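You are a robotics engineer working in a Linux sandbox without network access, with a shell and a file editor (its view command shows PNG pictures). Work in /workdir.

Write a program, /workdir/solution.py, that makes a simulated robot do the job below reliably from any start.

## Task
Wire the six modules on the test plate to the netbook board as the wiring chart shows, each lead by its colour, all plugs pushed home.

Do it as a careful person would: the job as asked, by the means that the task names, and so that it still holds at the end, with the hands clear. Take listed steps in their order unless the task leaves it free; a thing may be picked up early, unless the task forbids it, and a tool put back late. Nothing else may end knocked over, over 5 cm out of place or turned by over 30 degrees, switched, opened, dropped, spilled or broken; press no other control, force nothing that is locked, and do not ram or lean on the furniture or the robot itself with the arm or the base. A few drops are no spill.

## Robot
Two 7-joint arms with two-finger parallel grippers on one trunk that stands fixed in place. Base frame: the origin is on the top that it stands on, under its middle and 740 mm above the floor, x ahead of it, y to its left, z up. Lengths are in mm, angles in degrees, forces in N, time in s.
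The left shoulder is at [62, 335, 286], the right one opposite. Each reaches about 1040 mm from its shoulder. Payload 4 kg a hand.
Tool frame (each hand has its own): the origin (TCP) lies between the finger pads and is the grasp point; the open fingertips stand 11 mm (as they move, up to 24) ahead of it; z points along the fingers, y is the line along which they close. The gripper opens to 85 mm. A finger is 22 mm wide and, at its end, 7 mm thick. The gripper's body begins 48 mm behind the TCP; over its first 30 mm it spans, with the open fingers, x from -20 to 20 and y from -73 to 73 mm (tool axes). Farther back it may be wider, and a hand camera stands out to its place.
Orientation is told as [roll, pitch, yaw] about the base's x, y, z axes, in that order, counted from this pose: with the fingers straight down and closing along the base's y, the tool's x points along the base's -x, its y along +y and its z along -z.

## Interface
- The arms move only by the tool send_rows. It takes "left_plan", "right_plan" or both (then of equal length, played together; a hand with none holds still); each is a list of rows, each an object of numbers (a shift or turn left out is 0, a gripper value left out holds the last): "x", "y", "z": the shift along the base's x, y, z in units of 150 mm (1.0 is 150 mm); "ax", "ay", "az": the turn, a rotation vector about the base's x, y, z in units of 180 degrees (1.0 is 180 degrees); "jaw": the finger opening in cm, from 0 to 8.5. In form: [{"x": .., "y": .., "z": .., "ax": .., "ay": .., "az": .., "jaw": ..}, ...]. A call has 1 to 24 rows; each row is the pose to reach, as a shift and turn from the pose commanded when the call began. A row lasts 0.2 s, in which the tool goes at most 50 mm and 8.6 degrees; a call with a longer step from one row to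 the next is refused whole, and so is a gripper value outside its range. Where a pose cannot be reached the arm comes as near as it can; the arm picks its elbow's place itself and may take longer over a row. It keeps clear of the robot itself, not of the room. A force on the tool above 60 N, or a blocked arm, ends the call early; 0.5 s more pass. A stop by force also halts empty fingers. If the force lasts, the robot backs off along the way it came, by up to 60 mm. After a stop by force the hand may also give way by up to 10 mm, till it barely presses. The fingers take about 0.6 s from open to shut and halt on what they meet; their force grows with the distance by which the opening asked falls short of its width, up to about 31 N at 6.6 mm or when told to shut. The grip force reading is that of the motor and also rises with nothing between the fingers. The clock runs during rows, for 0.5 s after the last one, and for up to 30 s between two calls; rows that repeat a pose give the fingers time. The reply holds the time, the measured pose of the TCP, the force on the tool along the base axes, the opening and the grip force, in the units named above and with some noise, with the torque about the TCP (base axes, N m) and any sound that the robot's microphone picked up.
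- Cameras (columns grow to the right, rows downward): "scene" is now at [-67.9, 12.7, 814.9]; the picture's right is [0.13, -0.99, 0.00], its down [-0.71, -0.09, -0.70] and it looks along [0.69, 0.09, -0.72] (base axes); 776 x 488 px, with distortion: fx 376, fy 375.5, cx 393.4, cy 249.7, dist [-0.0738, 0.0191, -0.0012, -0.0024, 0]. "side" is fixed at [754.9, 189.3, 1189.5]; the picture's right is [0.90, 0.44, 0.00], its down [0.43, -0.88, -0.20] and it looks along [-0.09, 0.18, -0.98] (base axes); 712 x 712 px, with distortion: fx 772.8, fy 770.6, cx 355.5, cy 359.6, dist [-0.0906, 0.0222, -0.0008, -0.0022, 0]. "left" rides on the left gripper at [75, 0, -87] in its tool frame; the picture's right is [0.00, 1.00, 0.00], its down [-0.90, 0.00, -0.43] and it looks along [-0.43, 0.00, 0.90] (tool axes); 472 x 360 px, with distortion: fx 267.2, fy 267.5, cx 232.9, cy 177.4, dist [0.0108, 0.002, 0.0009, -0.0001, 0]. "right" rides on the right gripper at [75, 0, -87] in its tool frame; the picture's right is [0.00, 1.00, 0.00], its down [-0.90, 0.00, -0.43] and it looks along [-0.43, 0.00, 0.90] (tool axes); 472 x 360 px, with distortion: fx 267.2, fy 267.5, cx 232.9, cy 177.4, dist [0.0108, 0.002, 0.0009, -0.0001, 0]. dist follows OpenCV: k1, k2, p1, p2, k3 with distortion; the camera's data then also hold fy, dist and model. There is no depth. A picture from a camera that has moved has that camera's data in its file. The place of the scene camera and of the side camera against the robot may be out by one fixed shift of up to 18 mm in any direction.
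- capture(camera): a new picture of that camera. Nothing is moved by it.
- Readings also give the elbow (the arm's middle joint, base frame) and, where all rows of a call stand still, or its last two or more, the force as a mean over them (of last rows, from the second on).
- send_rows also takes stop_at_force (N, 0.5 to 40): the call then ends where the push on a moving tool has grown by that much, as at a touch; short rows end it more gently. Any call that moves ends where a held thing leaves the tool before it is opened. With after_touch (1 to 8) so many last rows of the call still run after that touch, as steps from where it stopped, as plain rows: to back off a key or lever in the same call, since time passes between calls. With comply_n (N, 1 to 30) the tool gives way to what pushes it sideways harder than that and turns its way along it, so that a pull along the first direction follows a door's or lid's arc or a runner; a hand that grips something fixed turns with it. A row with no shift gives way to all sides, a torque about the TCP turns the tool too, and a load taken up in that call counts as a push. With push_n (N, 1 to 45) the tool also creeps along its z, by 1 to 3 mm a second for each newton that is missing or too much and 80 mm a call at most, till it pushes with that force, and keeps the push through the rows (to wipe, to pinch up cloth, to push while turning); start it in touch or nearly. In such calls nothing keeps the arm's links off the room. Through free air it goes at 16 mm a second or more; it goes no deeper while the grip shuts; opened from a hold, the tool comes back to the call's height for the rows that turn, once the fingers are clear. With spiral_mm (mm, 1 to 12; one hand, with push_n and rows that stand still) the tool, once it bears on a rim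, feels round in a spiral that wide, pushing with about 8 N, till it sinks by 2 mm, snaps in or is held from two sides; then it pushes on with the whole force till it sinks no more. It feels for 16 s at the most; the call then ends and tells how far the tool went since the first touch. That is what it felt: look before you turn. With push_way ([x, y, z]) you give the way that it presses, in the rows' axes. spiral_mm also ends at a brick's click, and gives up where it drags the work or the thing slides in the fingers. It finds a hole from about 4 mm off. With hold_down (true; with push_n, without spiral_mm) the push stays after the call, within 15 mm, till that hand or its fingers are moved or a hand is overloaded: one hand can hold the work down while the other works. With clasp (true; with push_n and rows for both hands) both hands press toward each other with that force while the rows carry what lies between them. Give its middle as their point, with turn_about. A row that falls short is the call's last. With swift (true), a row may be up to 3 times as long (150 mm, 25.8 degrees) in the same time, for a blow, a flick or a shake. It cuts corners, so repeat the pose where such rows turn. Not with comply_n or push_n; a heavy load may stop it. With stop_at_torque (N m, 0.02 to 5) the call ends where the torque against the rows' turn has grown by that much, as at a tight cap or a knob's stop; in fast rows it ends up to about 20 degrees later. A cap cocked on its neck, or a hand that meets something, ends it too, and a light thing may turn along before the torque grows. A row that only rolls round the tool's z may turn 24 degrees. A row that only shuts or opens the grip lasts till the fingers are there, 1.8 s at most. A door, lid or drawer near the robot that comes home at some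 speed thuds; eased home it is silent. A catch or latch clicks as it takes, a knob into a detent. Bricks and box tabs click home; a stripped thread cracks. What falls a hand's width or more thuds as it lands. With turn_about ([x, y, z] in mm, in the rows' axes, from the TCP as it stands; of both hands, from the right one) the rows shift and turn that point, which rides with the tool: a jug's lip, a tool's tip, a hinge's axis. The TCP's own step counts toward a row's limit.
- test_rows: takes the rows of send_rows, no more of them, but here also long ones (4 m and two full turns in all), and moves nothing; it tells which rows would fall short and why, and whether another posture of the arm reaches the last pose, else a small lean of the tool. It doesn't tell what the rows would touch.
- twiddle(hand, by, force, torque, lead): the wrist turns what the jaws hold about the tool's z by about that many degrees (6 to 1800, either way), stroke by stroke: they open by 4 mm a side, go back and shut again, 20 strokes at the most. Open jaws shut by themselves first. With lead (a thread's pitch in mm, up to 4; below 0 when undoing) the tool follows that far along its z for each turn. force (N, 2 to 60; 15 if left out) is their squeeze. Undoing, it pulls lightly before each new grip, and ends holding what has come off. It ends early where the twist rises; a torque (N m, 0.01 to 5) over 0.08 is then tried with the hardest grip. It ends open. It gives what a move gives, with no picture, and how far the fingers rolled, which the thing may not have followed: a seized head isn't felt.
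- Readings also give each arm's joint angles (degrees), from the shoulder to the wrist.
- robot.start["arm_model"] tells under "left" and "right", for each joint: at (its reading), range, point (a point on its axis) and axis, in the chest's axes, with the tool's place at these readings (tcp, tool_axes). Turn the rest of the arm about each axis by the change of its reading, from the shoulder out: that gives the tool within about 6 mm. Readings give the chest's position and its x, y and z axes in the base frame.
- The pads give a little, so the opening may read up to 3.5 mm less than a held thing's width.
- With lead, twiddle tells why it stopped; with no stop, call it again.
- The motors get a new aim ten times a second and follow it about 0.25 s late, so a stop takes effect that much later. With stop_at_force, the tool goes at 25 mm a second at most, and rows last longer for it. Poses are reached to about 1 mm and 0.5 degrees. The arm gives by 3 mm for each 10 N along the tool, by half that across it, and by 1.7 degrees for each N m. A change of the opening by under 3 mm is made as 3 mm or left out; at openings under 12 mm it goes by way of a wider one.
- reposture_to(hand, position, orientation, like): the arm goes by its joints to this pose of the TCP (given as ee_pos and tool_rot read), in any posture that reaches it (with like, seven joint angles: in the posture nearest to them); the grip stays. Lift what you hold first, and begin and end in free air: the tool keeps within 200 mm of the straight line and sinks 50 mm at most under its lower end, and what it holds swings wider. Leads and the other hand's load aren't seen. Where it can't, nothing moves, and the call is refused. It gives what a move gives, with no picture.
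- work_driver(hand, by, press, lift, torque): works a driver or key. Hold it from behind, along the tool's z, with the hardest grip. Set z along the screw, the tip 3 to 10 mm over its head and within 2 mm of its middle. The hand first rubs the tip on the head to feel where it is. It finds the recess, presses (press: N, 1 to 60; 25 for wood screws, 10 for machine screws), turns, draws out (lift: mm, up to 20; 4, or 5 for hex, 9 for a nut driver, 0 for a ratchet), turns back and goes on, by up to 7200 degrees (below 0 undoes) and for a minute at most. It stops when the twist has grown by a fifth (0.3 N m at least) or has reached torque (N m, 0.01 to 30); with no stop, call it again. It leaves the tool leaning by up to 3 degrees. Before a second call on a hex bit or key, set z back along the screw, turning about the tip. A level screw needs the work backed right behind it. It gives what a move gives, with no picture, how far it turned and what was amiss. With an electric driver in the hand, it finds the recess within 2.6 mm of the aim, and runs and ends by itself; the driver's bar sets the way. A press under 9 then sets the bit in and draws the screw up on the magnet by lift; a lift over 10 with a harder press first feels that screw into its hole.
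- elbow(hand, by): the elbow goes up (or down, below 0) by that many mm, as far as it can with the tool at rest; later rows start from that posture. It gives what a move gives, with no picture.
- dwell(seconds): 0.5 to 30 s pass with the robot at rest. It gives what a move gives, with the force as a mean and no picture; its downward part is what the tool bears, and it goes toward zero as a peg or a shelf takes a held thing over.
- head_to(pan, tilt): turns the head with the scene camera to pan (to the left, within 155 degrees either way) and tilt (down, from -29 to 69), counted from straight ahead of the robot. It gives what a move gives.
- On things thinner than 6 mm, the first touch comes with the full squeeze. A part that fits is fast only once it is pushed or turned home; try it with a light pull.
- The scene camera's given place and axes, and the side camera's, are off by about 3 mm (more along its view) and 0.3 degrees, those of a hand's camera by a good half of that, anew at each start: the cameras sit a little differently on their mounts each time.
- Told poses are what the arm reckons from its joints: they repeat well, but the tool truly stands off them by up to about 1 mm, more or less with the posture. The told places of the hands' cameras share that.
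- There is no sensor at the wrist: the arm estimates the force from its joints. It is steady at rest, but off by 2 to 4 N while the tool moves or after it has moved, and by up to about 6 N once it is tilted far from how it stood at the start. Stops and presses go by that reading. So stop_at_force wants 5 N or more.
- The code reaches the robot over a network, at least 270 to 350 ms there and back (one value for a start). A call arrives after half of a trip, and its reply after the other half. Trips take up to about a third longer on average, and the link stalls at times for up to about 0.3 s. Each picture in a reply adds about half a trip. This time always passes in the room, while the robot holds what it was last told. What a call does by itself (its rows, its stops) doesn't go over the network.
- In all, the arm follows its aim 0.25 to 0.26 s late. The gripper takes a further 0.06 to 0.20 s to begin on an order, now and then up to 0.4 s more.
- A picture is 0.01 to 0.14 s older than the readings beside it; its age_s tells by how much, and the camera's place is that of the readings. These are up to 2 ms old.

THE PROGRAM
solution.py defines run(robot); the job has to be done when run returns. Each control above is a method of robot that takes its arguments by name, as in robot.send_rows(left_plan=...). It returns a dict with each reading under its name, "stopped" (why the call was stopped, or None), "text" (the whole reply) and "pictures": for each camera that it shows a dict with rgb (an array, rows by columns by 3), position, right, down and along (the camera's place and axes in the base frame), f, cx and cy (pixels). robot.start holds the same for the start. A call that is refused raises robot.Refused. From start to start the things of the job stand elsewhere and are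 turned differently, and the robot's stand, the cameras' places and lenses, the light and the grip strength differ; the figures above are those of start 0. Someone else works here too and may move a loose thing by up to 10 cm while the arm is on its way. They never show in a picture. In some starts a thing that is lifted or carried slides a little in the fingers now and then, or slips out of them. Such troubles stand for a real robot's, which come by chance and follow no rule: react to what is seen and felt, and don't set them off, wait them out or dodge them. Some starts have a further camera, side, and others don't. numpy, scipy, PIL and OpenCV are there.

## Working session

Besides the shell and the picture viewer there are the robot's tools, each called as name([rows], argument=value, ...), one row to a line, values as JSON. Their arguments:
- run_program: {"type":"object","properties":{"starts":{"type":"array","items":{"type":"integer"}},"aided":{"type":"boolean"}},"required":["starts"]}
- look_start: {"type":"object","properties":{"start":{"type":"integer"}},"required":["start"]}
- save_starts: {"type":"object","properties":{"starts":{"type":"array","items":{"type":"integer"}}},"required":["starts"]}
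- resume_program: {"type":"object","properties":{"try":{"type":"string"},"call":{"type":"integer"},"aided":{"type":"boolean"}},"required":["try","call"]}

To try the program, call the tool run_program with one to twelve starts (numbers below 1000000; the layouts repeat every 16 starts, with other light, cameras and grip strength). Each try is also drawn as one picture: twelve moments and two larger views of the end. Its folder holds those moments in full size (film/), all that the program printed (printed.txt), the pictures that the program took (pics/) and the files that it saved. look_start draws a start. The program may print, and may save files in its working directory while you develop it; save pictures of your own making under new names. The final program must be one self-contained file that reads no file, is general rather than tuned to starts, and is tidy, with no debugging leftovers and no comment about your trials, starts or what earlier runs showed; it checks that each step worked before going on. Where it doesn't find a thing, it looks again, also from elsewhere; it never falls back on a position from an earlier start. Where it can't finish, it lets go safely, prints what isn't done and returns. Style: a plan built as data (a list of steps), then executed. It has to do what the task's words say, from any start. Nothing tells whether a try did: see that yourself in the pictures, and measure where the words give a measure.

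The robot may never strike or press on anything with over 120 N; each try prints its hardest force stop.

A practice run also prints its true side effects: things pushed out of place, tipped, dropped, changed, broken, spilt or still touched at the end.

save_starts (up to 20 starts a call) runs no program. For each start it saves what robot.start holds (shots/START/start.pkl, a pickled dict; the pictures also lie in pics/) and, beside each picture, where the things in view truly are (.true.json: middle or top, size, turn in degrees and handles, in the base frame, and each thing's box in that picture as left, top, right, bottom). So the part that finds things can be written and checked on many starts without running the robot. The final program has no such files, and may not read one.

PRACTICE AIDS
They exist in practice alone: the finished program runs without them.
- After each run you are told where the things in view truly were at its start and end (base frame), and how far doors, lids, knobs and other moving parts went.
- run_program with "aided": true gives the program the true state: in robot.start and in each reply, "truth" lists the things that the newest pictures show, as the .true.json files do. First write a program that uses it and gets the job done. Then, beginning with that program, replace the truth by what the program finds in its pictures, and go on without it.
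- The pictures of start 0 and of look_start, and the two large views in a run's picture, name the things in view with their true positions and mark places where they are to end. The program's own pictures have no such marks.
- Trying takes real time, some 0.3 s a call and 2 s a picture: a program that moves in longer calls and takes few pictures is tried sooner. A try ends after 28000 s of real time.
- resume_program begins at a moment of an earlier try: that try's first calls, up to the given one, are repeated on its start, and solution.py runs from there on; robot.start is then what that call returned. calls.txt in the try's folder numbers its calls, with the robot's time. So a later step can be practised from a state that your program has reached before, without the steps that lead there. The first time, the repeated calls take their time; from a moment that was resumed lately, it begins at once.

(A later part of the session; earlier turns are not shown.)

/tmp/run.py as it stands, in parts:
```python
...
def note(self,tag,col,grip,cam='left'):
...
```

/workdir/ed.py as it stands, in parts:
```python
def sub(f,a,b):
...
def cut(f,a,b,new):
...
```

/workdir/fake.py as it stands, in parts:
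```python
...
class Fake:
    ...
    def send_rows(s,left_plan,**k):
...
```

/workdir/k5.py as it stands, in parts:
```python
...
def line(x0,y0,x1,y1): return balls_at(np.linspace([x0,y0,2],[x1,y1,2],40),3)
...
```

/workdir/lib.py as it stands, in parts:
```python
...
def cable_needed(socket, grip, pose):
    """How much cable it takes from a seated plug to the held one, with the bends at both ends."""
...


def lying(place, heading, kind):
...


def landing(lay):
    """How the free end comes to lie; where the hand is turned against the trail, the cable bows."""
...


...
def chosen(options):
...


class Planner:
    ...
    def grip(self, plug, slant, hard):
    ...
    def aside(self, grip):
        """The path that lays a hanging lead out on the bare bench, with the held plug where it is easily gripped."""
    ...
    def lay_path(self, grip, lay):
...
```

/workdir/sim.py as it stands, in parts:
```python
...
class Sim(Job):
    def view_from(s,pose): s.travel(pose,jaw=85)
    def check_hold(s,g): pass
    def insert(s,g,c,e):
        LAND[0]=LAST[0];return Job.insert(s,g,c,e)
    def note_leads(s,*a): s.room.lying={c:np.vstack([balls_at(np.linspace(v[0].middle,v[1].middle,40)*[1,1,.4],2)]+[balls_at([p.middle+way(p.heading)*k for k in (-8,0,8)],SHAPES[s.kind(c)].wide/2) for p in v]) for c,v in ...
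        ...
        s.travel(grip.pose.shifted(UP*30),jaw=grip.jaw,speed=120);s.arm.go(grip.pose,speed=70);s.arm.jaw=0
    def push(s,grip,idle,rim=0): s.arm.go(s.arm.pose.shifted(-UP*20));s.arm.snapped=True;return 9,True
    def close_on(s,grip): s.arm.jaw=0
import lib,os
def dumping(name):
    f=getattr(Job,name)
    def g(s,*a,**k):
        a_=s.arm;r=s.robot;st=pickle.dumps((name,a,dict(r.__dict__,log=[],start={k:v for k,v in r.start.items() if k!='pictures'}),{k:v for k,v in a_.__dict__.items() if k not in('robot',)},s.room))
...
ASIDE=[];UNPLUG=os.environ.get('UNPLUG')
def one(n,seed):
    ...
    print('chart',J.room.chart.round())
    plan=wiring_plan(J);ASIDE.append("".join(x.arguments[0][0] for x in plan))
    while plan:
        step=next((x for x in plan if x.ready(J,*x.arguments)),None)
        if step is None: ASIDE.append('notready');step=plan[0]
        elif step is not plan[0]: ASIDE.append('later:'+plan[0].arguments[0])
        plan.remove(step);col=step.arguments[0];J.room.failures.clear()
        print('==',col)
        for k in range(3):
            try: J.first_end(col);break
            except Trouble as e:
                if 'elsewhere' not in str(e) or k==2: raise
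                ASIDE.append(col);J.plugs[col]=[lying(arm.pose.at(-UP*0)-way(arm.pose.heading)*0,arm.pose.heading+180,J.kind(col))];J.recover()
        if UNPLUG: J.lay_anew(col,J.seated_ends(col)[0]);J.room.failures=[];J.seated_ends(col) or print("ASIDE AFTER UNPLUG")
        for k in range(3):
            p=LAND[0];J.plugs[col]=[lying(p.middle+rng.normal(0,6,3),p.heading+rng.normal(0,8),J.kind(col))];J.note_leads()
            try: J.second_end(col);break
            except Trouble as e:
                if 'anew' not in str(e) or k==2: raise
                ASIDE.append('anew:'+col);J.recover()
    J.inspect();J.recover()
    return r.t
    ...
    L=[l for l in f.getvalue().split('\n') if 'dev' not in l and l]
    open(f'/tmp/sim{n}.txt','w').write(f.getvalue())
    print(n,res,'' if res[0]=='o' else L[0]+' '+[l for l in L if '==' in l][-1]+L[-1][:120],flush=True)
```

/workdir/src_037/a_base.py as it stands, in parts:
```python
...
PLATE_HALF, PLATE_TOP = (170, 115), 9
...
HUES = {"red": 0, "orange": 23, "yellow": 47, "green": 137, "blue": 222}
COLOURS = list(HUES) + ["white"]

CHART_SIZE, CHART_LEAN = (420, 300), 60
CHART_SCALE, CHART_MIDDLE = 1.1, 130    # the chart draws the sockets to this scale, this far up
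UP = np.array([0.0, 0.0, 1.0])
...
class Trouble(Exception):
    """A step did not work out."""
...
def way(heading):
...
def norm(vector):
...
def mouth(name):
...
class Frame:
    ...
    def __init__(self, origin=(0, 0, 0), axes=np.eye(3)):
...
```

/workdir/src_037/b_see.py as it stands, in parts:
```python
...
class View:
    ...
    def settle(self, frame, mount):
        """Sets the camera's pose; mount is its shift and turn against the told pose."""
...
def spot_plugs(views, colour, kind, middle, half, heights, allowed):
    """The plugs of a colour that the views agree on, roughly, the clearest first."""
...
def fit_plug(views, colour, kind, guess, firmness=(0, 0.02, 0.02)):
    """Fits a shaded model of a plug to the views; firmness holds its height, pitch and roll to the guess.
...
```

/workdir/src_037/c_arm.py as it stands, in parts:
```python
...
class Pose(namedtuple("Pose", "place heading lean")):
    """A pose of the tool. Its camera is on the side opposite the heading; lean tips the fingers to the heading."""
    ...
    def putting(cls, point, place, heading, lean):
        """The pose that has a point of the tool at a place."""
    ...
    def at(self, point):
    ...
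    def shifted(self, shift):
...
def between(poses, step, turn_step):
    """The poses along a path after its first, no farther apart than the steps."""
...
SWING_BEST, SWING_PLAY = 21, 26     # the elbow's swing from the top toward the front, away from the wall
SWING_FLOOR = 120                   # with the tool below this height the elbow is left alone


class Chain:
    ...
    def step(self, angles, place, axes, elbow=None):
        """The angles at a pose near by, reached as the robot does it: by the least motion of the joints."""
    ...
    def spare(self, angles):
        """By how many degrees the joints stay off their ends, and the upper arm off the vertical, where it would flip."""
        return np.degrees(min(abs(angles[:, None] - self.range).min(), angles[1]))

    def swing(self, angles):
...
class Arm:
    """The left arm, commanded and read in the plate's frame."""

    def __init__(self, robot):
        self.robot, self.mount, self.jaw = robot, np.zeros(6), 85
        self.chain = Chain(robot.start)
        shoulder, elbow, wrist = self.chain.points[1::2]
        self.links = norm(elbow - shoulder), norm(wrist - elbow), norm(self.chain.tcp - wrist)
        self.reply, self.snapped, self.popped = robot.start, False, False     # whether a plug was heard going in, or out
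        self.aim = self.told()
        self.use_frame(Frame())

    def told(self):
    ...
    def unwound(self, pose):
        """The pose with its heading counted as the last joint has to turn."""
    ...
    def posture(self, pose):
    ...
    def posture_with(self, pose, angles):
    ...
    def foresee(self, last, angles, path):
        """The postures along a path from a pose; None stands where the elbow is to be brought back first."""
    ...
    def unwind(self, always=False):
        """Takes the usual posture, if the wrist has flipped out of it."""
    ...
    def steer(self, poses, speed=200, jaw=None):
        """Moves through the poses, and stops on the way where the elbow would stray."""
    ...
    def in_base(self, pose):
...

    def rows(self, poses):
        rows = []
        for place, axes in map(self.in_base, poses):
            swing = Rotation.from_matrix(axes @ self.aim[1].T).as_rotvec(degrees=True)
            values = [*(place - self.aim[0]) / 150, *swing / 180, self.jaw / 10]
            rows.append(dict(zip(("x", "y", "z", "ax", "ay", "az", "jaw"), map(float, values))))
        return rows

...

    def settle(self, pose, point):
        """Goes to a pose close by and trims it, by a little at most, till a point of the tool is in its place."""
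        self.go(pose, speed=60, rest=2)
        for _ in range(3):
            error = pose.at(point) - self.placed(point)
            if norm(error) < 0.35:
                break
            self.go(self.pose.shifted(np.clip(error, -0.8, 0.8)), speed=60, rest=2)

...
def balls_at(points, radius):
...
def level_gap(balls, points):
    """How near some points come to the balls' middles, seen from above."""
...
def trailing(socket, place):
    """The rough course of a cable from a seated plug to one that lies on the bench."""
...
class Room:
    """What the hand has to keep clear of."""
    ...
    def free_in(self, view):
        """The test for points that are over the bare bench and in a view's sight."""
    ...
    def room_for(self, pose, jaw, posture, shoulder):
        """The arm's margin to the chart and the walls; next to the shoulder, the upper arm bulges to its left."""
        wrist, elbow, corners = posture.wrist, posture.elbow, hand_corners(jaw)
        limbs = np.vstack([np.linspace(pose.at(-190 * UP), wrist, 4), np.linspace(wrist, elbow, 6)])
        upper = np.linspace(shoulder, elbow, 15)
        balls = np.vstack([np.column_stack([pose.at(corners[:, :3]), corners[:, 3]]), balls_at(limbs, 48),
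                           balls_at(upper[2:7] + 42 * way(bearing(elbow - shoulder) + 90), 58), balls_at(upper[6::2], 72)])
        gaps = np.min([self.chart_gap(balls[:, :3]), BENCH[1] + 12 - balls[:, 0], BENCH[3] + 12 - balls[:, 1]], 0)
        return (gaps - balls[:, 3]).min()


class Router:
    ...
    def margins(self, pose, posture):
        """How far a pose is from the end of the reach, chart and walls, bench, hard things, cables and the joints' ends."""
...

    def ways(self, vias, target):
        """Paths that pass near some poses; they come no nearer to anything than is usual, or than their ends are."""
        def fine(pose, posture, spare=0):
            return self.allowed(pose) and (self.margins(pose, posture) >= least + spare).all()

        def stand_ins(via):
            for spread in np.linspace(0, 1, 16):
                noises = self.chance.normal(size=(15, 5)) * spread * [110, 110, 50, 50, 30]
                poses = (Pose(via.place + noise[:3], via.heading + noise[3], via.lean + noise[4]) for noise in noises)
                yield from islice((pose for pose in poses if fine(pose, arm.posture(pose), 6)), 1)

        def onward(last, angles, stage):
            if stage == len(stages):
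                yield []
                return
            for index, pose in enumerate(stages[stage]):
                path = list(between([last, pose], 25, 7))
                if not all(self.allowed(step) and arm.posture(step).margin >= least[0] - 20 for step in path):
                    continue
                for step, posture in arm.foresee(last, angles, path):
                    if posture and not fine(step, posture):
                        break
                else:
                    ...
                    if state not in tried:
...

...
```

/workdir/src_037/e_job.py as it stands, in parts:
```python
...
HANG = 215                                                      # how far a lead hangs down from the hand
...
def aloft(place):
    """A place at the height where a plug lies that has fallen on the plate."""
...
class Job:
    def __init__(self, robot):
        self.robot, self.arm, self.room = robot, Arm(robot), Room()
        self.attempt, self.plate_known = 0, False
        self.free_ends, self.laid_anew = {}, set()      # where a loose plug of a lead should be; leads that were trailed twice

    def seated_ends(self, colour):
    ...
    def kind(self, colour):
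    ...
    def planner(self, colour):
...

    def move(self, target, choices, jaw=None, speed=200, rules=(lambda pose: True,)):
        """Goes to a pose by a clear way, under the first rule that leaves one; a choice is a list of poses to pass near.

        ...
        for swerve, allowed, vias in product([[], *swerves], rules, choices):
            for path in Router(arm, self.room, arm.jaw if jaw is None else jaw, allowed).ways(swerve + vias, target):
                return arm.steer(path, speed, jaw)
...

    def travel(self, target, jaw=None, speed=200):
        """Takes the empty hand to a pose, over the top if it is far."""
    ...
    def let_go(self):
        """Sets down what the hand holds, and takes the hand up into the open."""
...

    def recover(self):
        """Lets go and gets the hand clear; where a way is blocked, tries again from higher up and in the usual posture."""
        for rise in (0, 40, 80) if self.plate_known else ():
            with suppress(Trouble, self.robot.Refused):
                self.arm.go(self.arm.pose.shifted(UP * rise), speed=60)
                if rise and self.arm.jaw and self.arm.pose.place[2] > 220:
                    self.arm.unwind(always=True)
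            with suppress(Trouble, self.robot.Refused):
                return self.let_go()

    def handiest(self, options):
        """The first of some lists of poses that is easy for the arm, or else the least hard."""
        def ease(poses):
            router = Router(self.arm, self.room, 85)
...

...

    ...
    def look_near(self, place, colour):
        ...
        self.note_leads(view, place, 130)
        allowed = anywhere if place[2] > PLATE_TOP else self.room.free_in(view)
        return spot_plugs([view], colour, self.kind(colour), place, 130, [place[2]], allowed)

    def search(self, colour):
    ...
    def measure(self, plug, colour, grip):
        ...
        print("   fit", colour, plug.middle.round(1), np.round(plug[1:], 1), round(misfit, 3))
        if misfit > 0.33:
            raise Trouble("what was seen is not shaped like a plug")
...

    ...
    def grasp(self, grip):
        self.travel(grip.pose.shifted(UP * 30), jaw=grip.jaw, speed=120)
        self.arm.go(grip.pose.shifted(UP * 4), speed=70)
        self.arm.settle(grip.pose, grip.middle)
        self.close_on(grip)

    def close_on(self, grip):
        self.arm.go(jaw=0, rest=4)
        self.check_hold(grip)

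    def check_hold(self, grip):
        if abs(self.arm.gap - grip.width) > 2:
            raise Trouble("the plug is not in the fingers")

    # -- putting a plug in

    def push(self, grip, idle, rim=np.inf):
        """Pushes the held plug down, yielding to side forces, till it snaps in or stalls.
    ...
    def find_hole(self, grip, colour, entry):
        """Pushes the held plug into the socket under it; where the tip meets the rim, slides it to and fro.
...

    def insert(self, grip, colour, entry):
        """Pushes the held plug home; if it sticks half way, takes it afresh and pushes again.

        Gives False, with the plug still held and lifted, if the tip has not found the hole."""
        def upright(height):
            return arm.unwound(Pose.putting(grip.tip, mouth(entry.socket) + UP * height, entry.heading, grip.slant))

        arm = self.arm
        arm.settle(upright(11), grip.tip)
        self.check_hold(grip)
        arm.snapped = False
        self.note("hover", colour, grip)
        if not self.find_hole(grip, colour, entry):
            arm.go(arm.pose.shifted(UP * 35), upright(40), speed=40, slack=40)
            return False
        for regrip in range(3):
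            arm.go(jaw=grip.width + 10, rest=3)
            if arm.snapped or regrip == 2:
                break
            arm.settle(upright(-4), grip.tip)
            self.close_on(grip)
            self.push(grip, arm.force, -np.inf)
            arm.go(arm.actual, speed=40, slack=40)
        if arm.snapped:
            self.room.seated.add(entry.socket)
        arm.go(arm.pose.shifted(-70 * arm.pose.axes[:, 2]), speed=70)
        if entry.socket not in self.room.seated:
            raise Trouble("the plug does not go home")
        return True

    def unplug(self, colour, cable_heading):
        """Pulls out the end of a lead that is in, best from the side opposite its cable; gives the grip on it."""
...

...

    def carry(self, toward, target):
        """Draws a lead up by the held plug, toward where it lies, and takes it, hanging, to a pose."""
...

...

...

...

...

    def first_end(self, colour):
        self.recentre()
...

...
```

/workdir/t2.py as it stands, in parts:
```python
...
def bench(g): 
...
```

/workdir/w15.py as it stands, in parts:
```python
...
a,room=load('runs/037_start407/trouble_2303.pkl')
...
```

View /workdir/v/a.png

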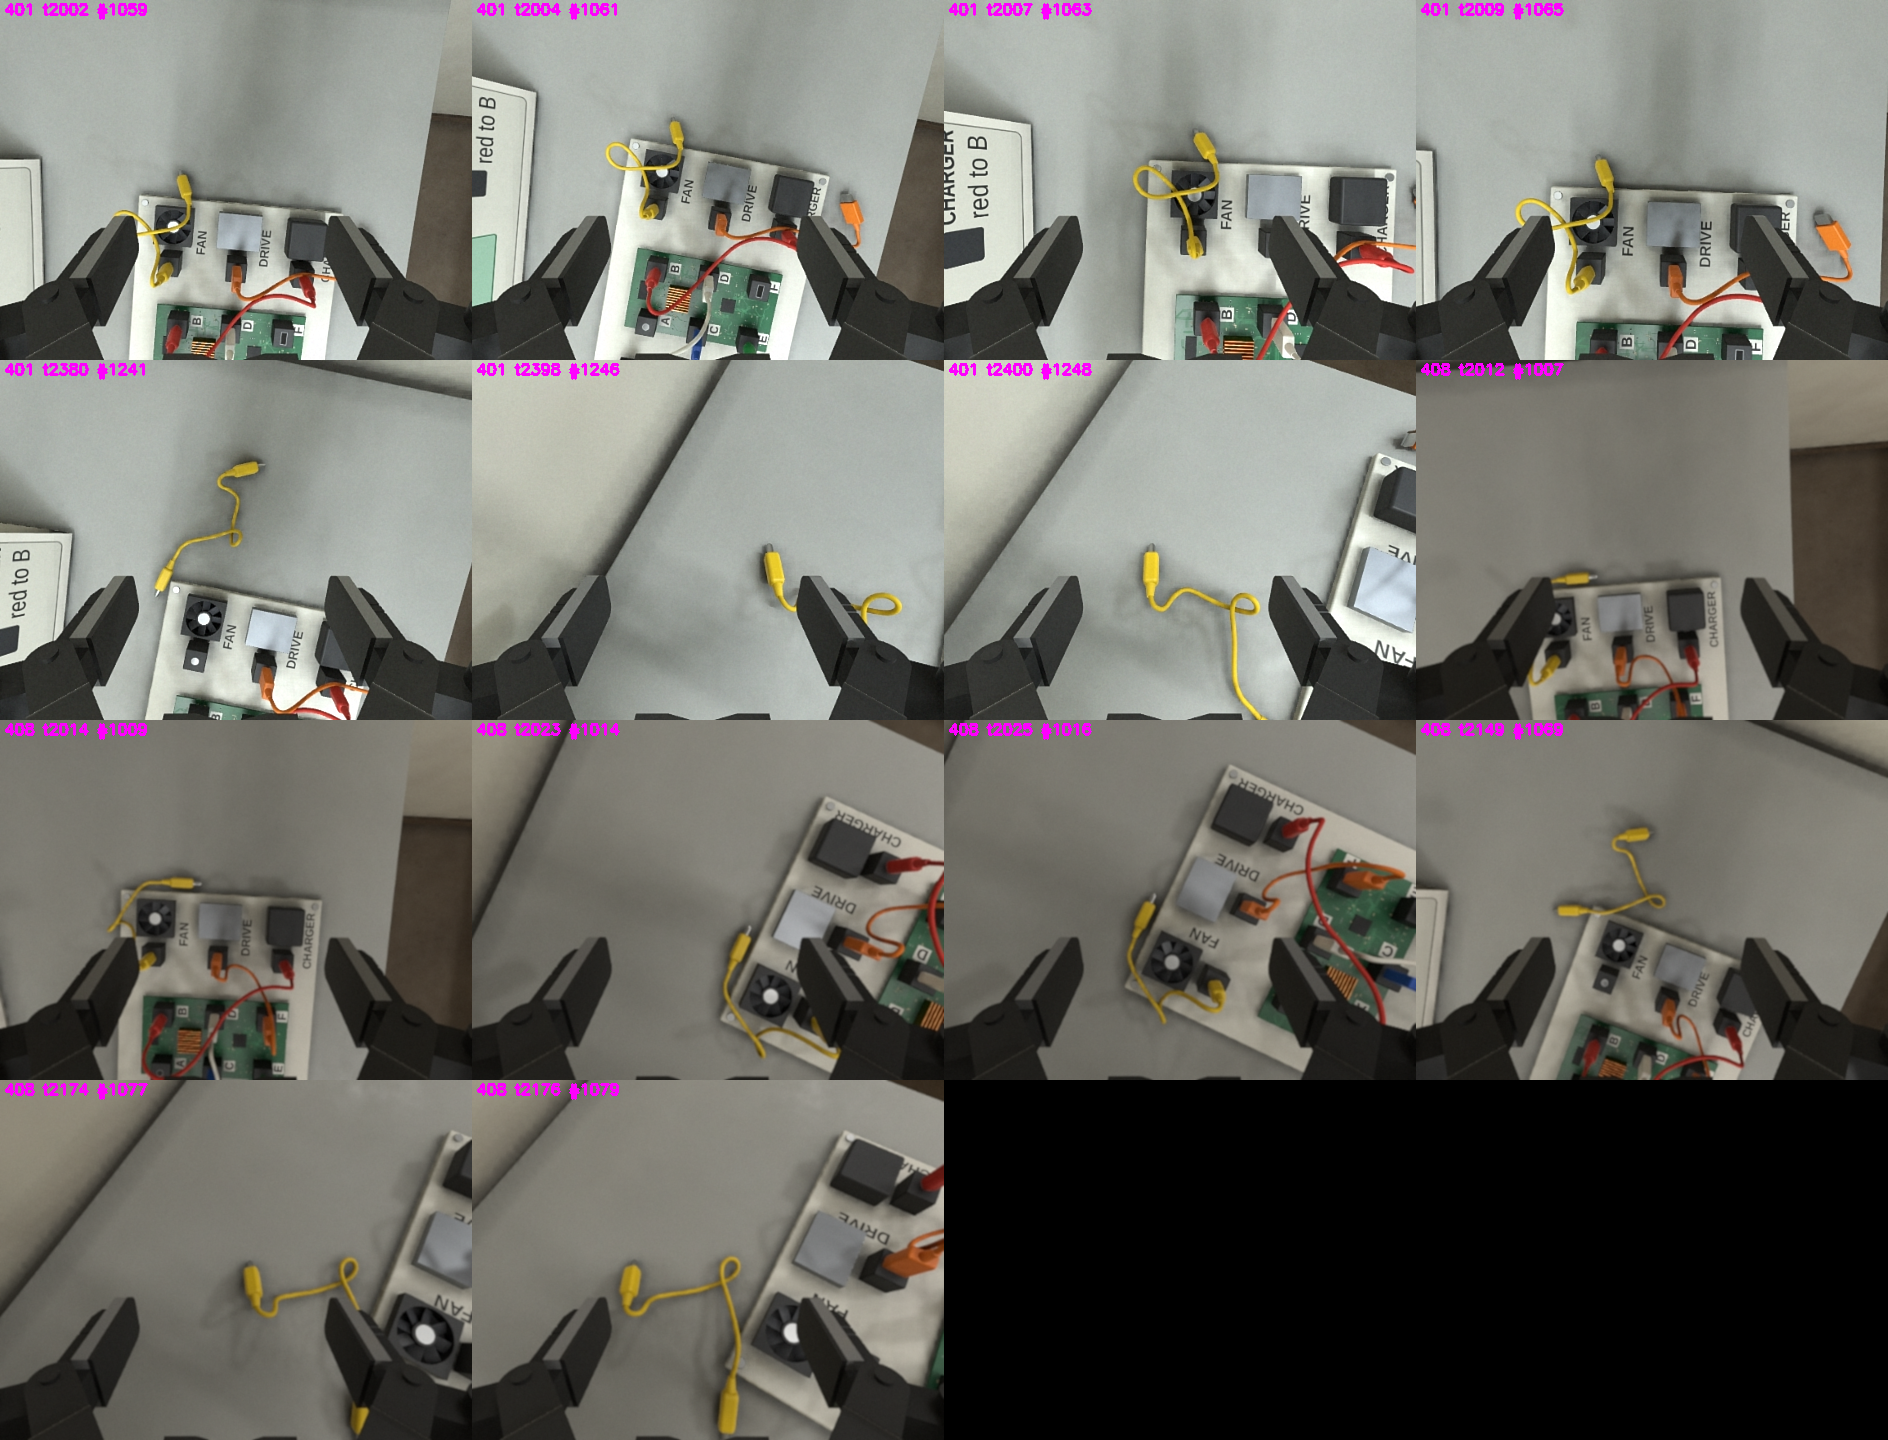

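```bash
cd /workdir && python3 - <<'E'
from ed import *
# --- arm
sub('c_arm.py','''    def __init__(self, robot):
        self.robot, self.mount, self.jaw = robot, np.zeros(6), 85
''','''    def __init__(self, robot, room):
        self.robot, self.room, self.mount, self.jaw = robot, room, np.zeros(6), 85
''')
sub('c_arm.py','''        """By how many degrees the joints stay off their ends, and the upper arm off the vertical, where it would flip."""
        return np.degrees(min(abs(angles[:, None] - self.range).min(), angles[1]))
''','''        """By how many degrees the joints stay off their ends, and the upper arm off the vertical, where it would flip."""
        return min(*np.degrees(abs(angles[:, None] - self.range).min(1)) - JOINT_RESERVE, np.degrees(angles[1]))
''')
sub('c_arm.py','''SWING_FLOOR = 120                   # with the tool below this height the elbow is left alone
''','''SWING_FLOOR = 120                   # with the tool below this height the elbow is left alone
JOINT_RESERVE = (0, 0, 0, 0, 6, 0, 6)   # the wrist's rolling joints are the hardest to foresee
''')
cut('c_arm.py','    def rows(self, poses):','    def settle(self, pose, point):','''    def swing_to(self, axes):
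        return Rotation.from_matrix(axes @ self.aim[1].T).as_rotvec(degrees=True)

    def rows(self, poses):
        rows = []
        for count, (place, axes) in enumerate(map(self.in_base, poses), 1):
            swing = self.swing_to(axes)
            values = [*(place - self.aim[0]) / 150, *swing / max(1, norm(swing) / count / 8.3) / 180, self.jaw / 10]
            rows.append(dict(zip(("x", "y", "z", "ax", "ay", "az", "jaw"), map(float, values))))
        return rows

    def guard(self, path):
        """Refuses a path on which the arm would meet the chart or a wall."""
        angles, gaps = self.angles, []
        for pose in [self.pose, *path] if self.room.chart is not None else []:
            angles = self.chain.step(angles, *self.in_base(pose))
            gaps.append(self.room.room_for(pose, self.jaw, self.posture_with(pose, angles), self.shoulder))
            if gaps[-1] < min(gaps[0] - 2, -2):
                raise Trouble("the arm would meet the chart or a wall")

    def go(self, *poses, speed=200, jaw=None, rest=1, slack=10):
        """Moves through the poses at so many mm a second, and waits so many rows at the last."""
        self.jaw = self.jaw if jaw is None else jaw
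        roll = norm(self.swing_to(self.in_base(self.pose)[1]))      # a stop may have left some; it is taken out first
        path = [self.pose] * int((roll + 6) / 7) + list(between([self.pose, *(poses or [self.pose])], speed / 5, min(speed / 22, 8)))
        self.guard(path)
        path += path[-1:] * rest
        for part in np.array_split(np.arange(len(path)), -(-len(path) // 24)):
            gap, self.reply = self.gap, self.robot.send_rows(left_plan=self.rows([path[index] for index in part]))
            text, stopped = self.reply["text"], self.reply["stopped"]
            heard = "".join(line for line in text.splitlines() if line.startswith("heard"))
            self.snapped, self.popped = self.snapped or "snap" in heard, self.popped or "pop" in heard
            self.pose = path[part[-1]]
            self.aim = self.in_base(self.pose)
            if "leant on" in text:
                self.halt("the arm leant on something")
            if "pop" in heard and self.jaw:
                self.halt("the hand caught a lead and pulled a plug out")
            if "left the tool" in (stopped or "") and self.gap > gap - 1.5:     # the fingers still hold what they held
                self.stand()
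                onward = min(part, key=lambda index: norm(path[index].place - self.pose.place))
                return self.go(*path[onward:], speed=speed, slack=slack)
            place, axes = self.told()
            if stopped or "out of reach" in text or norm(place - self.aim[0]) > slack or norm(self.swing_to(axes)) > 5:
                self.halt(stopped or "the arm fell short")

    def stand(self):
        """Takes the pose where the hand has stopped as the one commanded."""
        self.aim, self.pose = self.told(), self.actual

    def halt(self, why):
        self.stand()
        raise Trouble(why)

''')
sub('c_arm.py','balls_at(limbs, 48),','balls_at(limbs, 54),')
sub('c_arm.py','''    def ways(self, vias, target):
        """Paths that pass near some poses; they come no nearer to anything than is usual, or than their ends are."""
''','''    def ways(self, vias, target, then):
        """Paths to a target that pass near some poses, and from which the arm can go on through some more.

        They come no nearer to anything than is usual, or than their ends are."""
''')
sub('c_arm.py','''            if stage == len(stages):
                yield []
                return
''','''            if stage == len(stages):
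                yield from [[]] * goes_on(angles)
                return
''')
sub('c_arm.py','''        def onward(last, angles, stage):
''','''        def goes_on(angles):
            steps = arm.foresee(target, angles, between([target, *then], 25, 7))
            return all(self.margins(step, posture)[[1, 5]].min() > 0 for step, posture in steps if posture)

        def onward(last, angles, stage):
''')
# --- job
sub('e_job.py','self.robot, self.arm, self.room = robot, Arm(robot), Room()\n','self.robot, self.room = robot, Room()\n        self.arm = Arm(robot, self.room)\n')
sub('e_job.py','def move(self, target, choices, jaw=None, speed=200, rules=(lambda pose: True,)):','def move(self, target, choices, jaw=None, speed=200, rules=(lambda pose: True,), then=()):')
sub('e_job.py','.ways(swerve + vias, target):','.ways(swerve + vias, target, then):')
cut('e_job.py','    def recover(self):','    def handiest','''    def recover(self):
        """Lets go and gets the hand clear; where a way is blocked, tries again from higher up and in the usual posture."""
        arm, troubles = self.arm, (Trouble, self.robot.Refused)
        for rise in (0, 40, 80, 80) if self.plate_known else ():
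            with suppress(*troubles):
                arm.go(arm.pose.shifted(UP * rise * (arm.pose.place[2] < 260)), speed=60)
            with suppress(*troubles):
                if rise and arm.jaw and arm.pose.place[2] > 220:
                    arm.unwind(always=True)
            with suppress(*troubles):
                return self.let_go()

''')
sub('e_job.py','''        allowed = anywhere if place[2] > PLATE_TOP else self.room.free_in(view)
        return spot_plugs([view], colour, self.kind(colour), place, 130, [place[2]], allowed)
''','''        if place[2] <= PLATE_TOP:
            return spot_plugs([view], colour, self.kind(colour), place, 130, [place[2]], self.room.free_in(view))
        plugs = spot_plugs([view], colour, self.kind(colour), place, 130, [place[2]], anywhere)
        return [plug for plug in plugs if is_plug(view, colour, self.kind(colour), plug)]
''')
sub('e_job.py','if misfit > 0.33:','if misfit > MISFIT_MOST:')
s=open('src/b_see.py').read()+'''

def is_plug(view, colour, kind, guess):
    """Whether what a view shows at a place is shaped like a plug."""
    with suppress(Trouble):
        return fit_plug([view], colour, kind, guess, (0.3, 0.05, 0.05))[1] < MISFIT_MOST
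    return False
'''
open('src/b_see.py','w').write(s)
sub('a_base.py','COLOURS = list(HUES) + ["white"]\n','COLOURS = list(HUES) + ["white"]\nMISFIT_MOST = 0.33                  # of a plug\'s model to a picture of it\n')
cut('e_job.py','    def insert(self, grip, colour, entry):','    def unplug(self','''    def insert(self, grip, colour, entry):
        """Pushes the held plug home; if it sticks half way, takes it afresh and pushes again.

        Gives False, with the plug still held and lifted, if it has not gone home."""
        def upright(height):
            return arm.unwound(Pose.putting(grip.tip, mouth(entry.socket) + UP * height, entry.heading, grip.slant))

        arm = self.arm
        arm.settle(upright(11), grip.tip)
        self.check_hold(grip)
        arm.snapped = False
        self.note("hover", colour, grip)
        for _ in range(2 * self.find_hole(grip, colour, entry)):
            if not arm.snapped:
                arm.go(jaw=grip.width + 10, rest=3)
                arm.settle(upright(-4), grip.tip)
                self.close_on(grip)
                self.push(grip, arm.force, -np.inf)
                arm.go(arm.actual, speed=40, slack=40)
        if not arm.snapped:
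            arm.go(arm.pose.shifted(UP * 35), upright(40), speed=40, slack=40)
            return False
        self.room.seated.add(entry.socket)
        arm.go(jaw=grip.width + 10, rest=3)
        arm.go(arm.pose.shifted(-70 * arm.pose.axes[:, 2]), speed=70)
        return True

''')
sub('e_job.py','''        self.close_on(grip)
        arm.go(pose.shifted(UP * 45), speed=20, slack=40)
        arm.popped = False
        self.room.seated.remove(socket)
        return grip
''','''        arm.go(jaw=0, rest=4)
        arm.go(pose.shifted(UP * 45), speed=20, slack=40)
        if arm.popped or arm.gap > grip.width - 2:
            self.room.seated.remove(socket)
        arm.popped = False
        self.check_hold(grip)
        return grip
''')
cut('e_job.py','    def carry(self, toward, target):','    def first_end','''    def carry(self, toward, path):
        """Draws a lead up by the held plug, toward where it lies, and takes it, hanging, to the start of a path."""
        def away(pose):
            return min(norm((pose.place - end)[:2]) for end in (start, target.place))

        def off_bench(pose):
            return pose.place[2] > min(away(pose) * 1.4, height - 45) - 30

        def over_cables(pose):
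            in_reach = tall[tall[:, 2] + 15 > pose.place[2] - HANG]
            return off_bench(pose) and (away(pose) < 30 or level_gap(in_reach, pose.place + 30 * way(pose.heading)) > 45)

        start, target, tall, height = self.arm.pose.place, path[0], self.room.tall(), 340 if self.room.seated else 290
        lifted = Pose(np.append((start + toward)[:2], height), self.arm.pose.heading, -20)
        over = target._replace(place=np.append(target.place[:2] * 0.9, height - 15))
        middle = Pose((lifted.place + over.place) / 2, (lifted.heading + over.heading) / 2, 0)
        self.move(target, [[lifted, over], [lifted, middle, over]], speed=150, rules=(over_cables, off_bench), then=path[1:])
        self.arm.go(speed=80, rest=5)

    def set_down(self, grip, pose):
        """Lowers the held plug on to the bench, which its tip may touch early, and lets it go."""
        arm = self.arm
        arm.go(pose, speed=60, slack=40)
        arm.go(jaw=grip.width + 14, rest=3, slack=40)
        arm.go(pose.shifted(UP * 50), speed=80)

    def lay_aside(self, colour, grip, toward):
        """Lays the held lead out on the bare bench."""
        path = self.planner(colour).aside(grip)
        print("   aside", path[-1])
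        self.carry(toward, path)
        self.arm.steer(path[1:-1], speed=80)
        self.free_ends[colour] = path[-1].at(grip.middle)
        self.room.lying[colour] = balls_at([pose.place * [1, 1, 0] for pose in path], 2)
        self.set_down(grip, path[-1])

    def seat_first(self, colour, grip, toward):
        """Takes the held plug to a socket of its lead, so that the other end trails on the bench, and pushes it home.

        Where that does not work, the lead is laid aside."""
        arm, plan = self.arm, self.planner(colour)
        lay = plan.lay(grip)[1]
        print("   ", lay)
        try:
            if lay is None:
                raise Trouble("the lead is not held so that it can go in")
            path = plan.lay_path(grip, lay)
            self.carry(toward, path)
            arm.steer(path[1:], speed=80)
            self.free_ends[colour] = landing(lay).middle
            self.insert(grip, colour, lay.entry)
            self.room.trail = trailing(lay.entry.socket, self.free_ends[colour])
        except Trouble:
            if arm.jaw == 0 and arm.gap > grip.width - 2 and not self.seated_ends(colour):
                self.lay_aside(colour, grip, toward * (arm.pose.place[2] < 150))
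            raise

''')
E
grep -n "def insert" -A32 src/e_job.py | head -5
```

```text
277:    def insert(self, grip, colour, entry):
278-        """Pushes the held plug home; if it sticks half way, takes it afresh and pushes again.
279-
280-        Gives False, with the plug still held and lifted, if it has not gone home."""
281-        def upright(height):
```

```bash
cd /workdir && sed -n '/def insert/,/def effort/p' src/e_job.py; grep -n "def aside" -A20 src/d_job.py | head -3
```

```text
    def insert(self, grip, colour, entry):
        """Pushes the held plug home; if it sticks half way, takes it afresh and pushes again.

        Gives False, with the plug still held and lifted, if it has not gone home."""
        def upright(height):
            return arm.unwound(Pose.putting(grip.tip, mouth(entry.socket) + UP * height, entry.heading, grip.slant))

        arm = self.arm
        arm.settle(upright(11), grip.tip)
        self.check_hold(grip)
        arm.snapped = False
        self.note("hover", colour, grip)
        for _ in range(2 * self.find_hole(grip, colour, entry)):
            if not arm.snapped:
                arm.go(jaw=grip.width + 10, rest=3)
                arm.settle(upright(-4), grip.tip)
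                self.close_on(grip)
                self.push(grip, arm.force, -np.inf)
                arm.go(arm.actual, speed=40, slack=40)
        if not arm.snapped:
            arm.go(arm.pose.shifted(UP * 35), upright(40), speed=40, slack=40)
            return False
        self.room.seated.add(entry.socket)
        arm.go(jaw=grip.width + 10, rest=3)
        arm.go(arm.pose.shifted(-70 * arm.pose.axes[:, 2]), speed=70)
        return True

    def unplug(self, colour, cable_heading):
        """Pulls out the end of a lead that is in, best from the side opposite its cable; gives the grip on it."""
        arm, plan, (socket,) = self.arm, self.planner(colour), self.seated_ends(colour)
        grips = [plain_grip(plan.kind, slant, play=10) for slant in SLANTS]
        grip, entry = chosen((cost + (grip.slant - SLANTS[0]) / 10 + (wrap(entry.heading - cable_heading) / 40) ** 2, (grip, entry))
                             for grip in grips for cost, entry in plan.entries(socket, grip))
        pose = plan.upright(grip, mouth(socket) + UP * (SEATED - SOCKET_TOP - BODY / 2 - SHAPES[plan.kind].tip), entry.heading)
        self.room.trail = np.zeros((0, 3))
        self.travel(pose.shifted(UP * 60), jaw=grip.jaw, speed=120)
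        arm.settle(pose, grip.middle)
        arm.go(jaw=0, rest=4)
        arm.go(pose.shifted(UP * 45), speed=20, slack=40)
        if arm.popped or arm.gap > grip.width - 2:
            self.room.seated.remove(socket)
        arm.popped = False
        self.check_hold(grip)
        return grip

    # -- the two ends of a lead

    def carry(self, toward, path):
        """Draws a lead up by the held plug, toward where it lies, and takes it, hanging, to the start of a path."""
        def away(pose):
            return min(norm((pose.place - end)[:2]) for end in (start, target.place))

        def off_bench(pose):
            return pose.place[2] > min(away(pose) * 1.4, height - 45) - 30

        def over_cables(pose):
            in_reach = tall[tall[:, 2] + 15 > pose.place[2] - HANG]
            return off_bench(pose) and (away(pose) < 30 or level_gap(in_reach, pose.place + 30 * way(pose.heading)) > 45)

        start, target, tall, height = self.arm.pose.place, path[0], self.room.tall(), 340 if self.room.seated else 290
        lifted = Pose(np.append((start + toward)[:2], height), self.arm.pose.heading, -20)
        over = target._replace(place=np.append(target.place[:2] * 0.9, height - 15))
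        middle = Pose((lifted.place + over.place) / 2, (lifted.heading + over.heading) / 2, 0)
        self.move(target, [[lifted, over], [lifted, middle, over]], speed=150, rules=(over_cables, off_bench), then=path[1:])
        self.arm.go(speed=80, rest=5)

    def set_down(self, grip, pose):
        """Lowers the held plug on to the bench, which its tip may touch early, and lets it go."""
        arm = self.arm
        arm.go(pose, speed=60, slack=40)
        arm.go(jaw=grip.width + 14, rest=3, slack=40)
        arm.go(pose.shifted(UP * 50), speed=80)

    def lay_aside(self, colour, grip, toward):
        """Lays the held lead out on the bare bench."""
        path = self.planner(colour).aside(grip)
        print("   aside", path[-1])
        self.carry(toward, path)
        self.arm.steer(path[1:-1], speed=80)
        self.free_ends[colour] = path[-1].at(grip.middle)
        self.room.lying[colour] = balls_at([pose.place * [1, 1, 0] for pose in path], 2)
        self.set_down(grip, path[-1])

    def seat_first(self, colour, grip, toward):
        """Takes the held plug to a socket of its lead, so that the other end trails on the bench, and pushes it home.

        Where that does not work, the lead is laid aside."""
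        arm, plan = self.arm, self.planner(colour)
        lay = plan.lay(grip)[1]
        print("   ", lay)
        try:
            if lay is None:
                raise Trouble("the lead is not held so that it can go in")
            path = plan.lay_path(grip, lay)
            self.carry(toward, path)
            arm.steer(path[1:], speed=80)
            self.free_ends[colour] = landing(lay).middle
            self.insert(grip, colour, lay.entry)
            self.room.trail = trailing(lay.entry.socket, self.free_ends[colour])
        except Trouble:
            if arm.jaw == 0 and arm.gap > grip.width - 2 and not self.seated_ends(colour):
                self.lay_aside(colour, grip, toward * (arm.pose.place[2] < 150))
            raise

    def first_end(self, colour):
        self.recentre()
        for plugs in self.search(colour):
            plan = self.planner(colour)
            cost, choice = best((cost, (plug, grip)) for plug in plugs for cost, grip in [plan.first(plug)])
            if cost < np.inf:
                break
        else:
            raise Trouble("no plug of the lead is seen where it can be gripped")
        with self.room.trying(choice[0].middle):
            plug = self.measure(choice[0], colour, choice[1])
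            grip = chosen([self.planner(colour).first(plug)])
            print("   grip skew", round(wrap(grip.pose.heading - plug.heading - 180)), "slant", grip.slant)
            self.grasp(grip)
            self.note("picked", colour, grip)
            self.arm.go(self.arm.pose.shifted(UP * 50 - way(plug.heading) * 15), speed=100)
            self.seat_first(colour, grip, -110 * way(plug.heading))
        if not self.seated_ends(colour):
            raise Trouble("the lead had to be laid elsewhere first")

    def trailing_end(self, colour, first, socket):
        """The plug that trails from a first socket, with a grip for it; None if it is not to be had."""
        place = self.free_ends.setdefault(colour, aloft(mouth(socket)))
        for place in (place, aloft((2 * place + mouth(first)) / 3)):
            plugs = [plug for plug in self.look_near(place, colour) if 45 < norm((plug.middle - mouth(first))[:2]) < CABLE + 45]
            plan = self.planner(colour)
            cost, choice = best((cost, (plug, way_in[0])) for plug in plugs
                                for cost, way_in in [plan.second(plug, first, socket)] if cost < np.inf)
            if choice:
                return choice
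        return None

    def lay_anew(self, colour, first):
        """Takes the first end out and trails the lead again; if the cable may be round a finger, lays it aside instead."""
        place = self.free_ends.pop(colour)
        self.room.failures.append(place)
        cable_heading = bearing(place - mouth(first))
        grip = self.unplug(colour, cable_heading)
        self.laid_anew ^= {colour}
        if colour in self.laid_anew and abs(wrap(self.arm.pose.heading - cable_heading)) < 70:
            self.seat_first(colour, grip, np.zeros(3))
        else:
            self.lay_aside(colour, grip, np.zeros(3))

    def second_end(self, colour):
        first, socket = sorted(self.room.wiring[colour], key=lambda name: name not in self.room.seated)
        choice = self.trailing_end(colour, first, socket)
        if choice is None:
            print("   lay anew")
            self.lay_anew(colour, first)
            raise Trouble("the free end had to be laid out anew")
        self.room.trail = trailing(first, choice[0].middle)
        with self.room.trying(choice[0].middle):
            plug = self.measure(choice[0], colour, choice[1])
            grip, entry = chosen([self.planner(colour).second(plug, first, socket)])
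            print("   laid r", norm((plug.middle - mouth(first))[:2]).round(), "skew", round(wrap(grip.pose.heading - plug.heading - 180)), "slant", grip.slant, entry)
            self.grasp(grip)
        self.note("picked", colour, grip)
        self.room.trail = np.zeros((0, 3))
        self.free_ends[colour] = aloft(mouth(socket))
        self.bring_over(grip, first, entry)
        if self.insert(grip, colour, entry):
            del self.free_ends[colour]
            return
        self.bring_over(grip, first, entry, back=True)
        self.arm.go(jaw=grip.jaw, rest=3)
        self.free_ends[colour] = plug.middle
        raise Trouble("the plug did not find the hole and was put back")

    def bring_over(self, grip, first, entry, back=False):
        """Takes the held plug from the bench to its socket, or back, and keeps the cable from the first socket slack."""
        def tip_at(share):
            return foot + share * across + UP * (20 + np.sqrt(max(120 ** 2 - norm(share * across) ** 2, 35 ** 2)))

        def upright(tip):
            return arm.unwound(Pose.putting(grip.tip, tip, entry.heading, grip.slant))

        arm = self.arm
        foot, across = mouth(first) * [1, 1, 0], mouth(entry.socket) - mouth(first)
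        out, over = way(bearing(grip.pose.place - foot)), upright(tip_at(1))
        stops = [grip.pose.shifted(UP * 3), grip.pose.shifted(UP * 50 - out * 25),
                 Pose.putting(grip.middle, foot + 80 * out + UP * 140, grip.pose.heading, -20),
                 Pose.putting(grip.middle, foot + 0.25 * across + UP * 150, over.heading, -5),
                 upright(tip_at(0.6)), over, upright(mouth(entry.socket) + UP * 18)]
        _, lifted, *vias, above, end = stops[::-1] if back else stops
        most = max(175, *(cable_needed(first, grip, pose) + 4 for pose in (lifted, above)))
        arm.go(lifted, speed=80)
        self.move(above, [vias], speed=130, rules=[lambda pose: cable_needed(first, grip, pose) < most])
        arm.go(end, speed=80)

    def effort(self, colour, after=()):
125:    def aside(self, grip):
126-        """The path that lays a hanging lead out on the bare bench, with the held plug where it is easily gripped."""
127-        options = []
```

```bash
cd /workdir && python3 - <<'E'
from ed import *
cut('e_job.py','    def insert(self, grip, colour, entry):','    def unplug(self','''    def insert(self, grip, colour, entry):
        """Pushes the held plug home; if it sticks half way, takes it afresh and pushes again; if that fails, lifts it off."""
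        def upright(height):
            return arm.unwound(Pose.putting(grip.tip, mouth(entry.socket) + UP * height, entry.heading, grip.slant))

        arm = self.arm
        arm.settle(upright(11), grip.tip)
        self.check_hold(grip)
        arm.snapped = False
        self.note("hover", colour, grip)
        with suppress(Trouble):
            regrips = 2 if self.find_hole(grip, colour, entry) else 0
            while regrips and not arm.snapped:
                regrips -= 1
                arm.go(jaw=grip.width + 10, rest=3)
                arm.settle(upright(-4), grip.tip)
                self.close_on(grip)
                self.push(grip, arm.force, -np.inf)
                arm.go(arm.actual, speed=40, slack=40)
        if not arm.snapped:
            arm.go(arm.pose.shifted(UP * 35), upright(40), speed=40, slack=40)
            raise Trouble("the plug does not go home")
        self.room.seated.add(entry.socket)
        arm.go(jaw=grip.width + 10, rest=3)
        arm.go(arm.pose.shifted(-70 * arm.pose.axes[:, 2]), speed=70)

''')
sub('e_job.py','''    def check_hold(self, grip):
        if abs(self.arm.gap - grip.width) > 2:
''','''    def holds(self, grip):
        return self.arm.jaw == 0 and abs(self.arm.gap - grip.width) <= 2

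    def check_hold(self, grip):
        if not self.holds(grip):
''')
sub('e_job.py','if arm.popped or arm.gap > grip.width - 2:','if arm.popped or self.holds(grip):')
sub('e_job.py','arm.go(jaw=grip.width + 14, rest=3, slack=40)','arm.go(jaw=grip.width + 10, rest=3, slack=40)')
cut('e_job.py','''        lay = plan.lay(grip)[1]
''','            path = plan.lay_path','''        try:
            lay = chosen([plan.lay(grip)])
            print("   ", lay)
''')
sub('e_job.py','if arm.jaw == 0 and arm.gap > grip.width - 2 and not self.seated_ends(colour):','if self.holds(grip):')
sub('e_job.py','''        if not self.seated_ends(colour):
            raise Trouble("the lead had to be laid elsewhere first")
''','')
sub('e_job.py','''        place = self.free_ends.setdefault(colour, aloft(mouth(socket)))
        for place in (place, aloft((2 * place + mouth(first)) / 3)):
''','''        place = self.free_ends.setdefault(colour, aloft(mouth(socket)))
        for place in (place, aloft((place + mouth(first)) / 2), aloft((mouth(socket) + mouth(first)) / 2)):
''')
cut('e_job.py','''        self.free_ends[colour] = aloft(mouth(socket))
        self.bring_over''','        def tip_at','''        self.free_ends[colour] = plug.middle
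        self.bring_over(grip, first, entry)
        try:
            self.insert(grip, colour, entry)
        except Trouble:
            if self.holds(grip):
                self.bring_over(grip, first, entry, back=True)
            raise
        del self.free_ends[colour]

    def bring_over(self, grip, first, entry, back=False):
        """Takes the held plug from the bench to its socket, or puts it back, and keeps the cable from the first socket slack."""
''')
sub('e_job.py','''        self.move(above, [vias], speed=130, rules=[lambda pose: cable_needed(first, grip, pose) < most])
        arm.go(end, speed=80)
''','''        self.move(above, [vias], speed=130, rules=[lambda pose: cable_needed(first, grip, pose) < most], then=[end])
        if back:
            self.set_down(grip, end)
        else:
            arm.go(end, speed=80)
''')
sub('e_job.py','''        self.travel(grip.pose.shifted(UP * 30), jaw=grip.jaw, speed=120)
        self.arm.go(grip.pose.shifted(UP * 4)''','''        self.travel(grip.pose.shifted(UP * 30), jaw=grip.jaw, speed=120)
        self.arm.go(grip.pose.shifted(UP * 4)''')
s=open('sim.py').read()
s=s.replace("    def check_hold(s,g): pass\n","    def check_hold(s,g): pass\n    def holds(s,g): return s.arm.jaw==0\n")
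s=s.replace("    def push(s,grip,idle,rim=0): s.arm.go(s.arm.pose.shifted(-UP*20));s.arm.snapped=True;return 9,True\n",
"""    def push(s,grip,idle,rim=0): s.arm.go(s.arm.pose.shifted(-UP*20));s.arm.snapped=True;return 9,True
    def find_hole(s,*a):
        if FAILS and FAILS.pop(): s.arm.go(s.arm.pose.shifted(-UP*12));return False
        return Job.find_hole(s,*a)
    def set_down(s,grip,pose): Job.set_down(s,grip,pose);DOWN[0]=pose.at(grip.middle),pose.heading+180;print('DOWN',DOWN[0][0].round(),round(DOWN[0][1]%360))
""")
s=s.replace("import lib,os\n","import lib,os\nFAILS=[];DOWN=[None];MISS=os.environ.get('MISS');lib.is_plug=lambda *a:True\n")
s=s.replace("""        for k in range(3):
            try: J.first_end(col);break
            except Trouble as e:
                if 'elsewhere' not in str(e) or k==2: raise
                ASIDE.append(col);J.plugs[col]=[lying(arm.pose.at(-UP*0)-way(arm.pose.heading)*0,arm.pose.heading+180,J.kind(col))];J.recover()
""","""        FAILS[:]=[1]*bool(MISS)
        for k in range(4):
            DOWN[0]=None
            try: J.first_end(col);break
            except Trouble as e:
                if DOWN[0] is None or k==3: raise
                'home' in str(e) or ASIDE.append(col+':'+str(e)[:12]);J.plugs[col]=[lying(*DOWN[0],J.kind(col))];J.recover()
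        FAILS[:]=[1]*bool(MISS)
""")
s=s.replace("""                if 'anew' not in str(e) or k==2: raise
                ASIDE.append('anew:'+col);J.recover()""","""                if 'anew' not in str(e) and 'home' not in str(e) or k==2: raise
                'home' in str(e) or ASIDE.append('anew:'+col);J.recover()""")
s=s.replace("open(f'/tmp/sim{n}.txt','w')","open(f'/tmp/sim{n}{MISS or \"\"}.txt','w')")
open('sim.py','w').write(s)
for f in ('w14.py','w15.py'):
    s=open(f).read().replace('Arm(r)','Arm(r,Room())');open(f,'w').write(s)
E
./build.sh /dev/null; python3 -c "import lib"; export OMP_NUM_THREADS=1; (nohup python3 sim.py 0 6 10 12 8 > /tmp/sa.txt 2>&1 &) ; (MISS=m nohup python3 sim.py 0 7 5 > /tmp/sb.txt 2>&1 &); sleep 560; cat /tmp/sa.txt /tmp/sb.txt
```

```text
6 ok 471s cpu 182 ['bwogry'] 
10 FAIL Trouble('the arm would meet the chart or a wall') guard:695 < go:702 < go:8 < insert:1478 chart [-68. 198.  -1.] == white   laid r 191.0 skew 0 slant 38 Entry(socket='CAMERA', heading=270)
12 ok 476s cpu 198 ['bwogry', 'bwogry'] 
7 ok 1161s cpu 320 ['bwogry'] 
```

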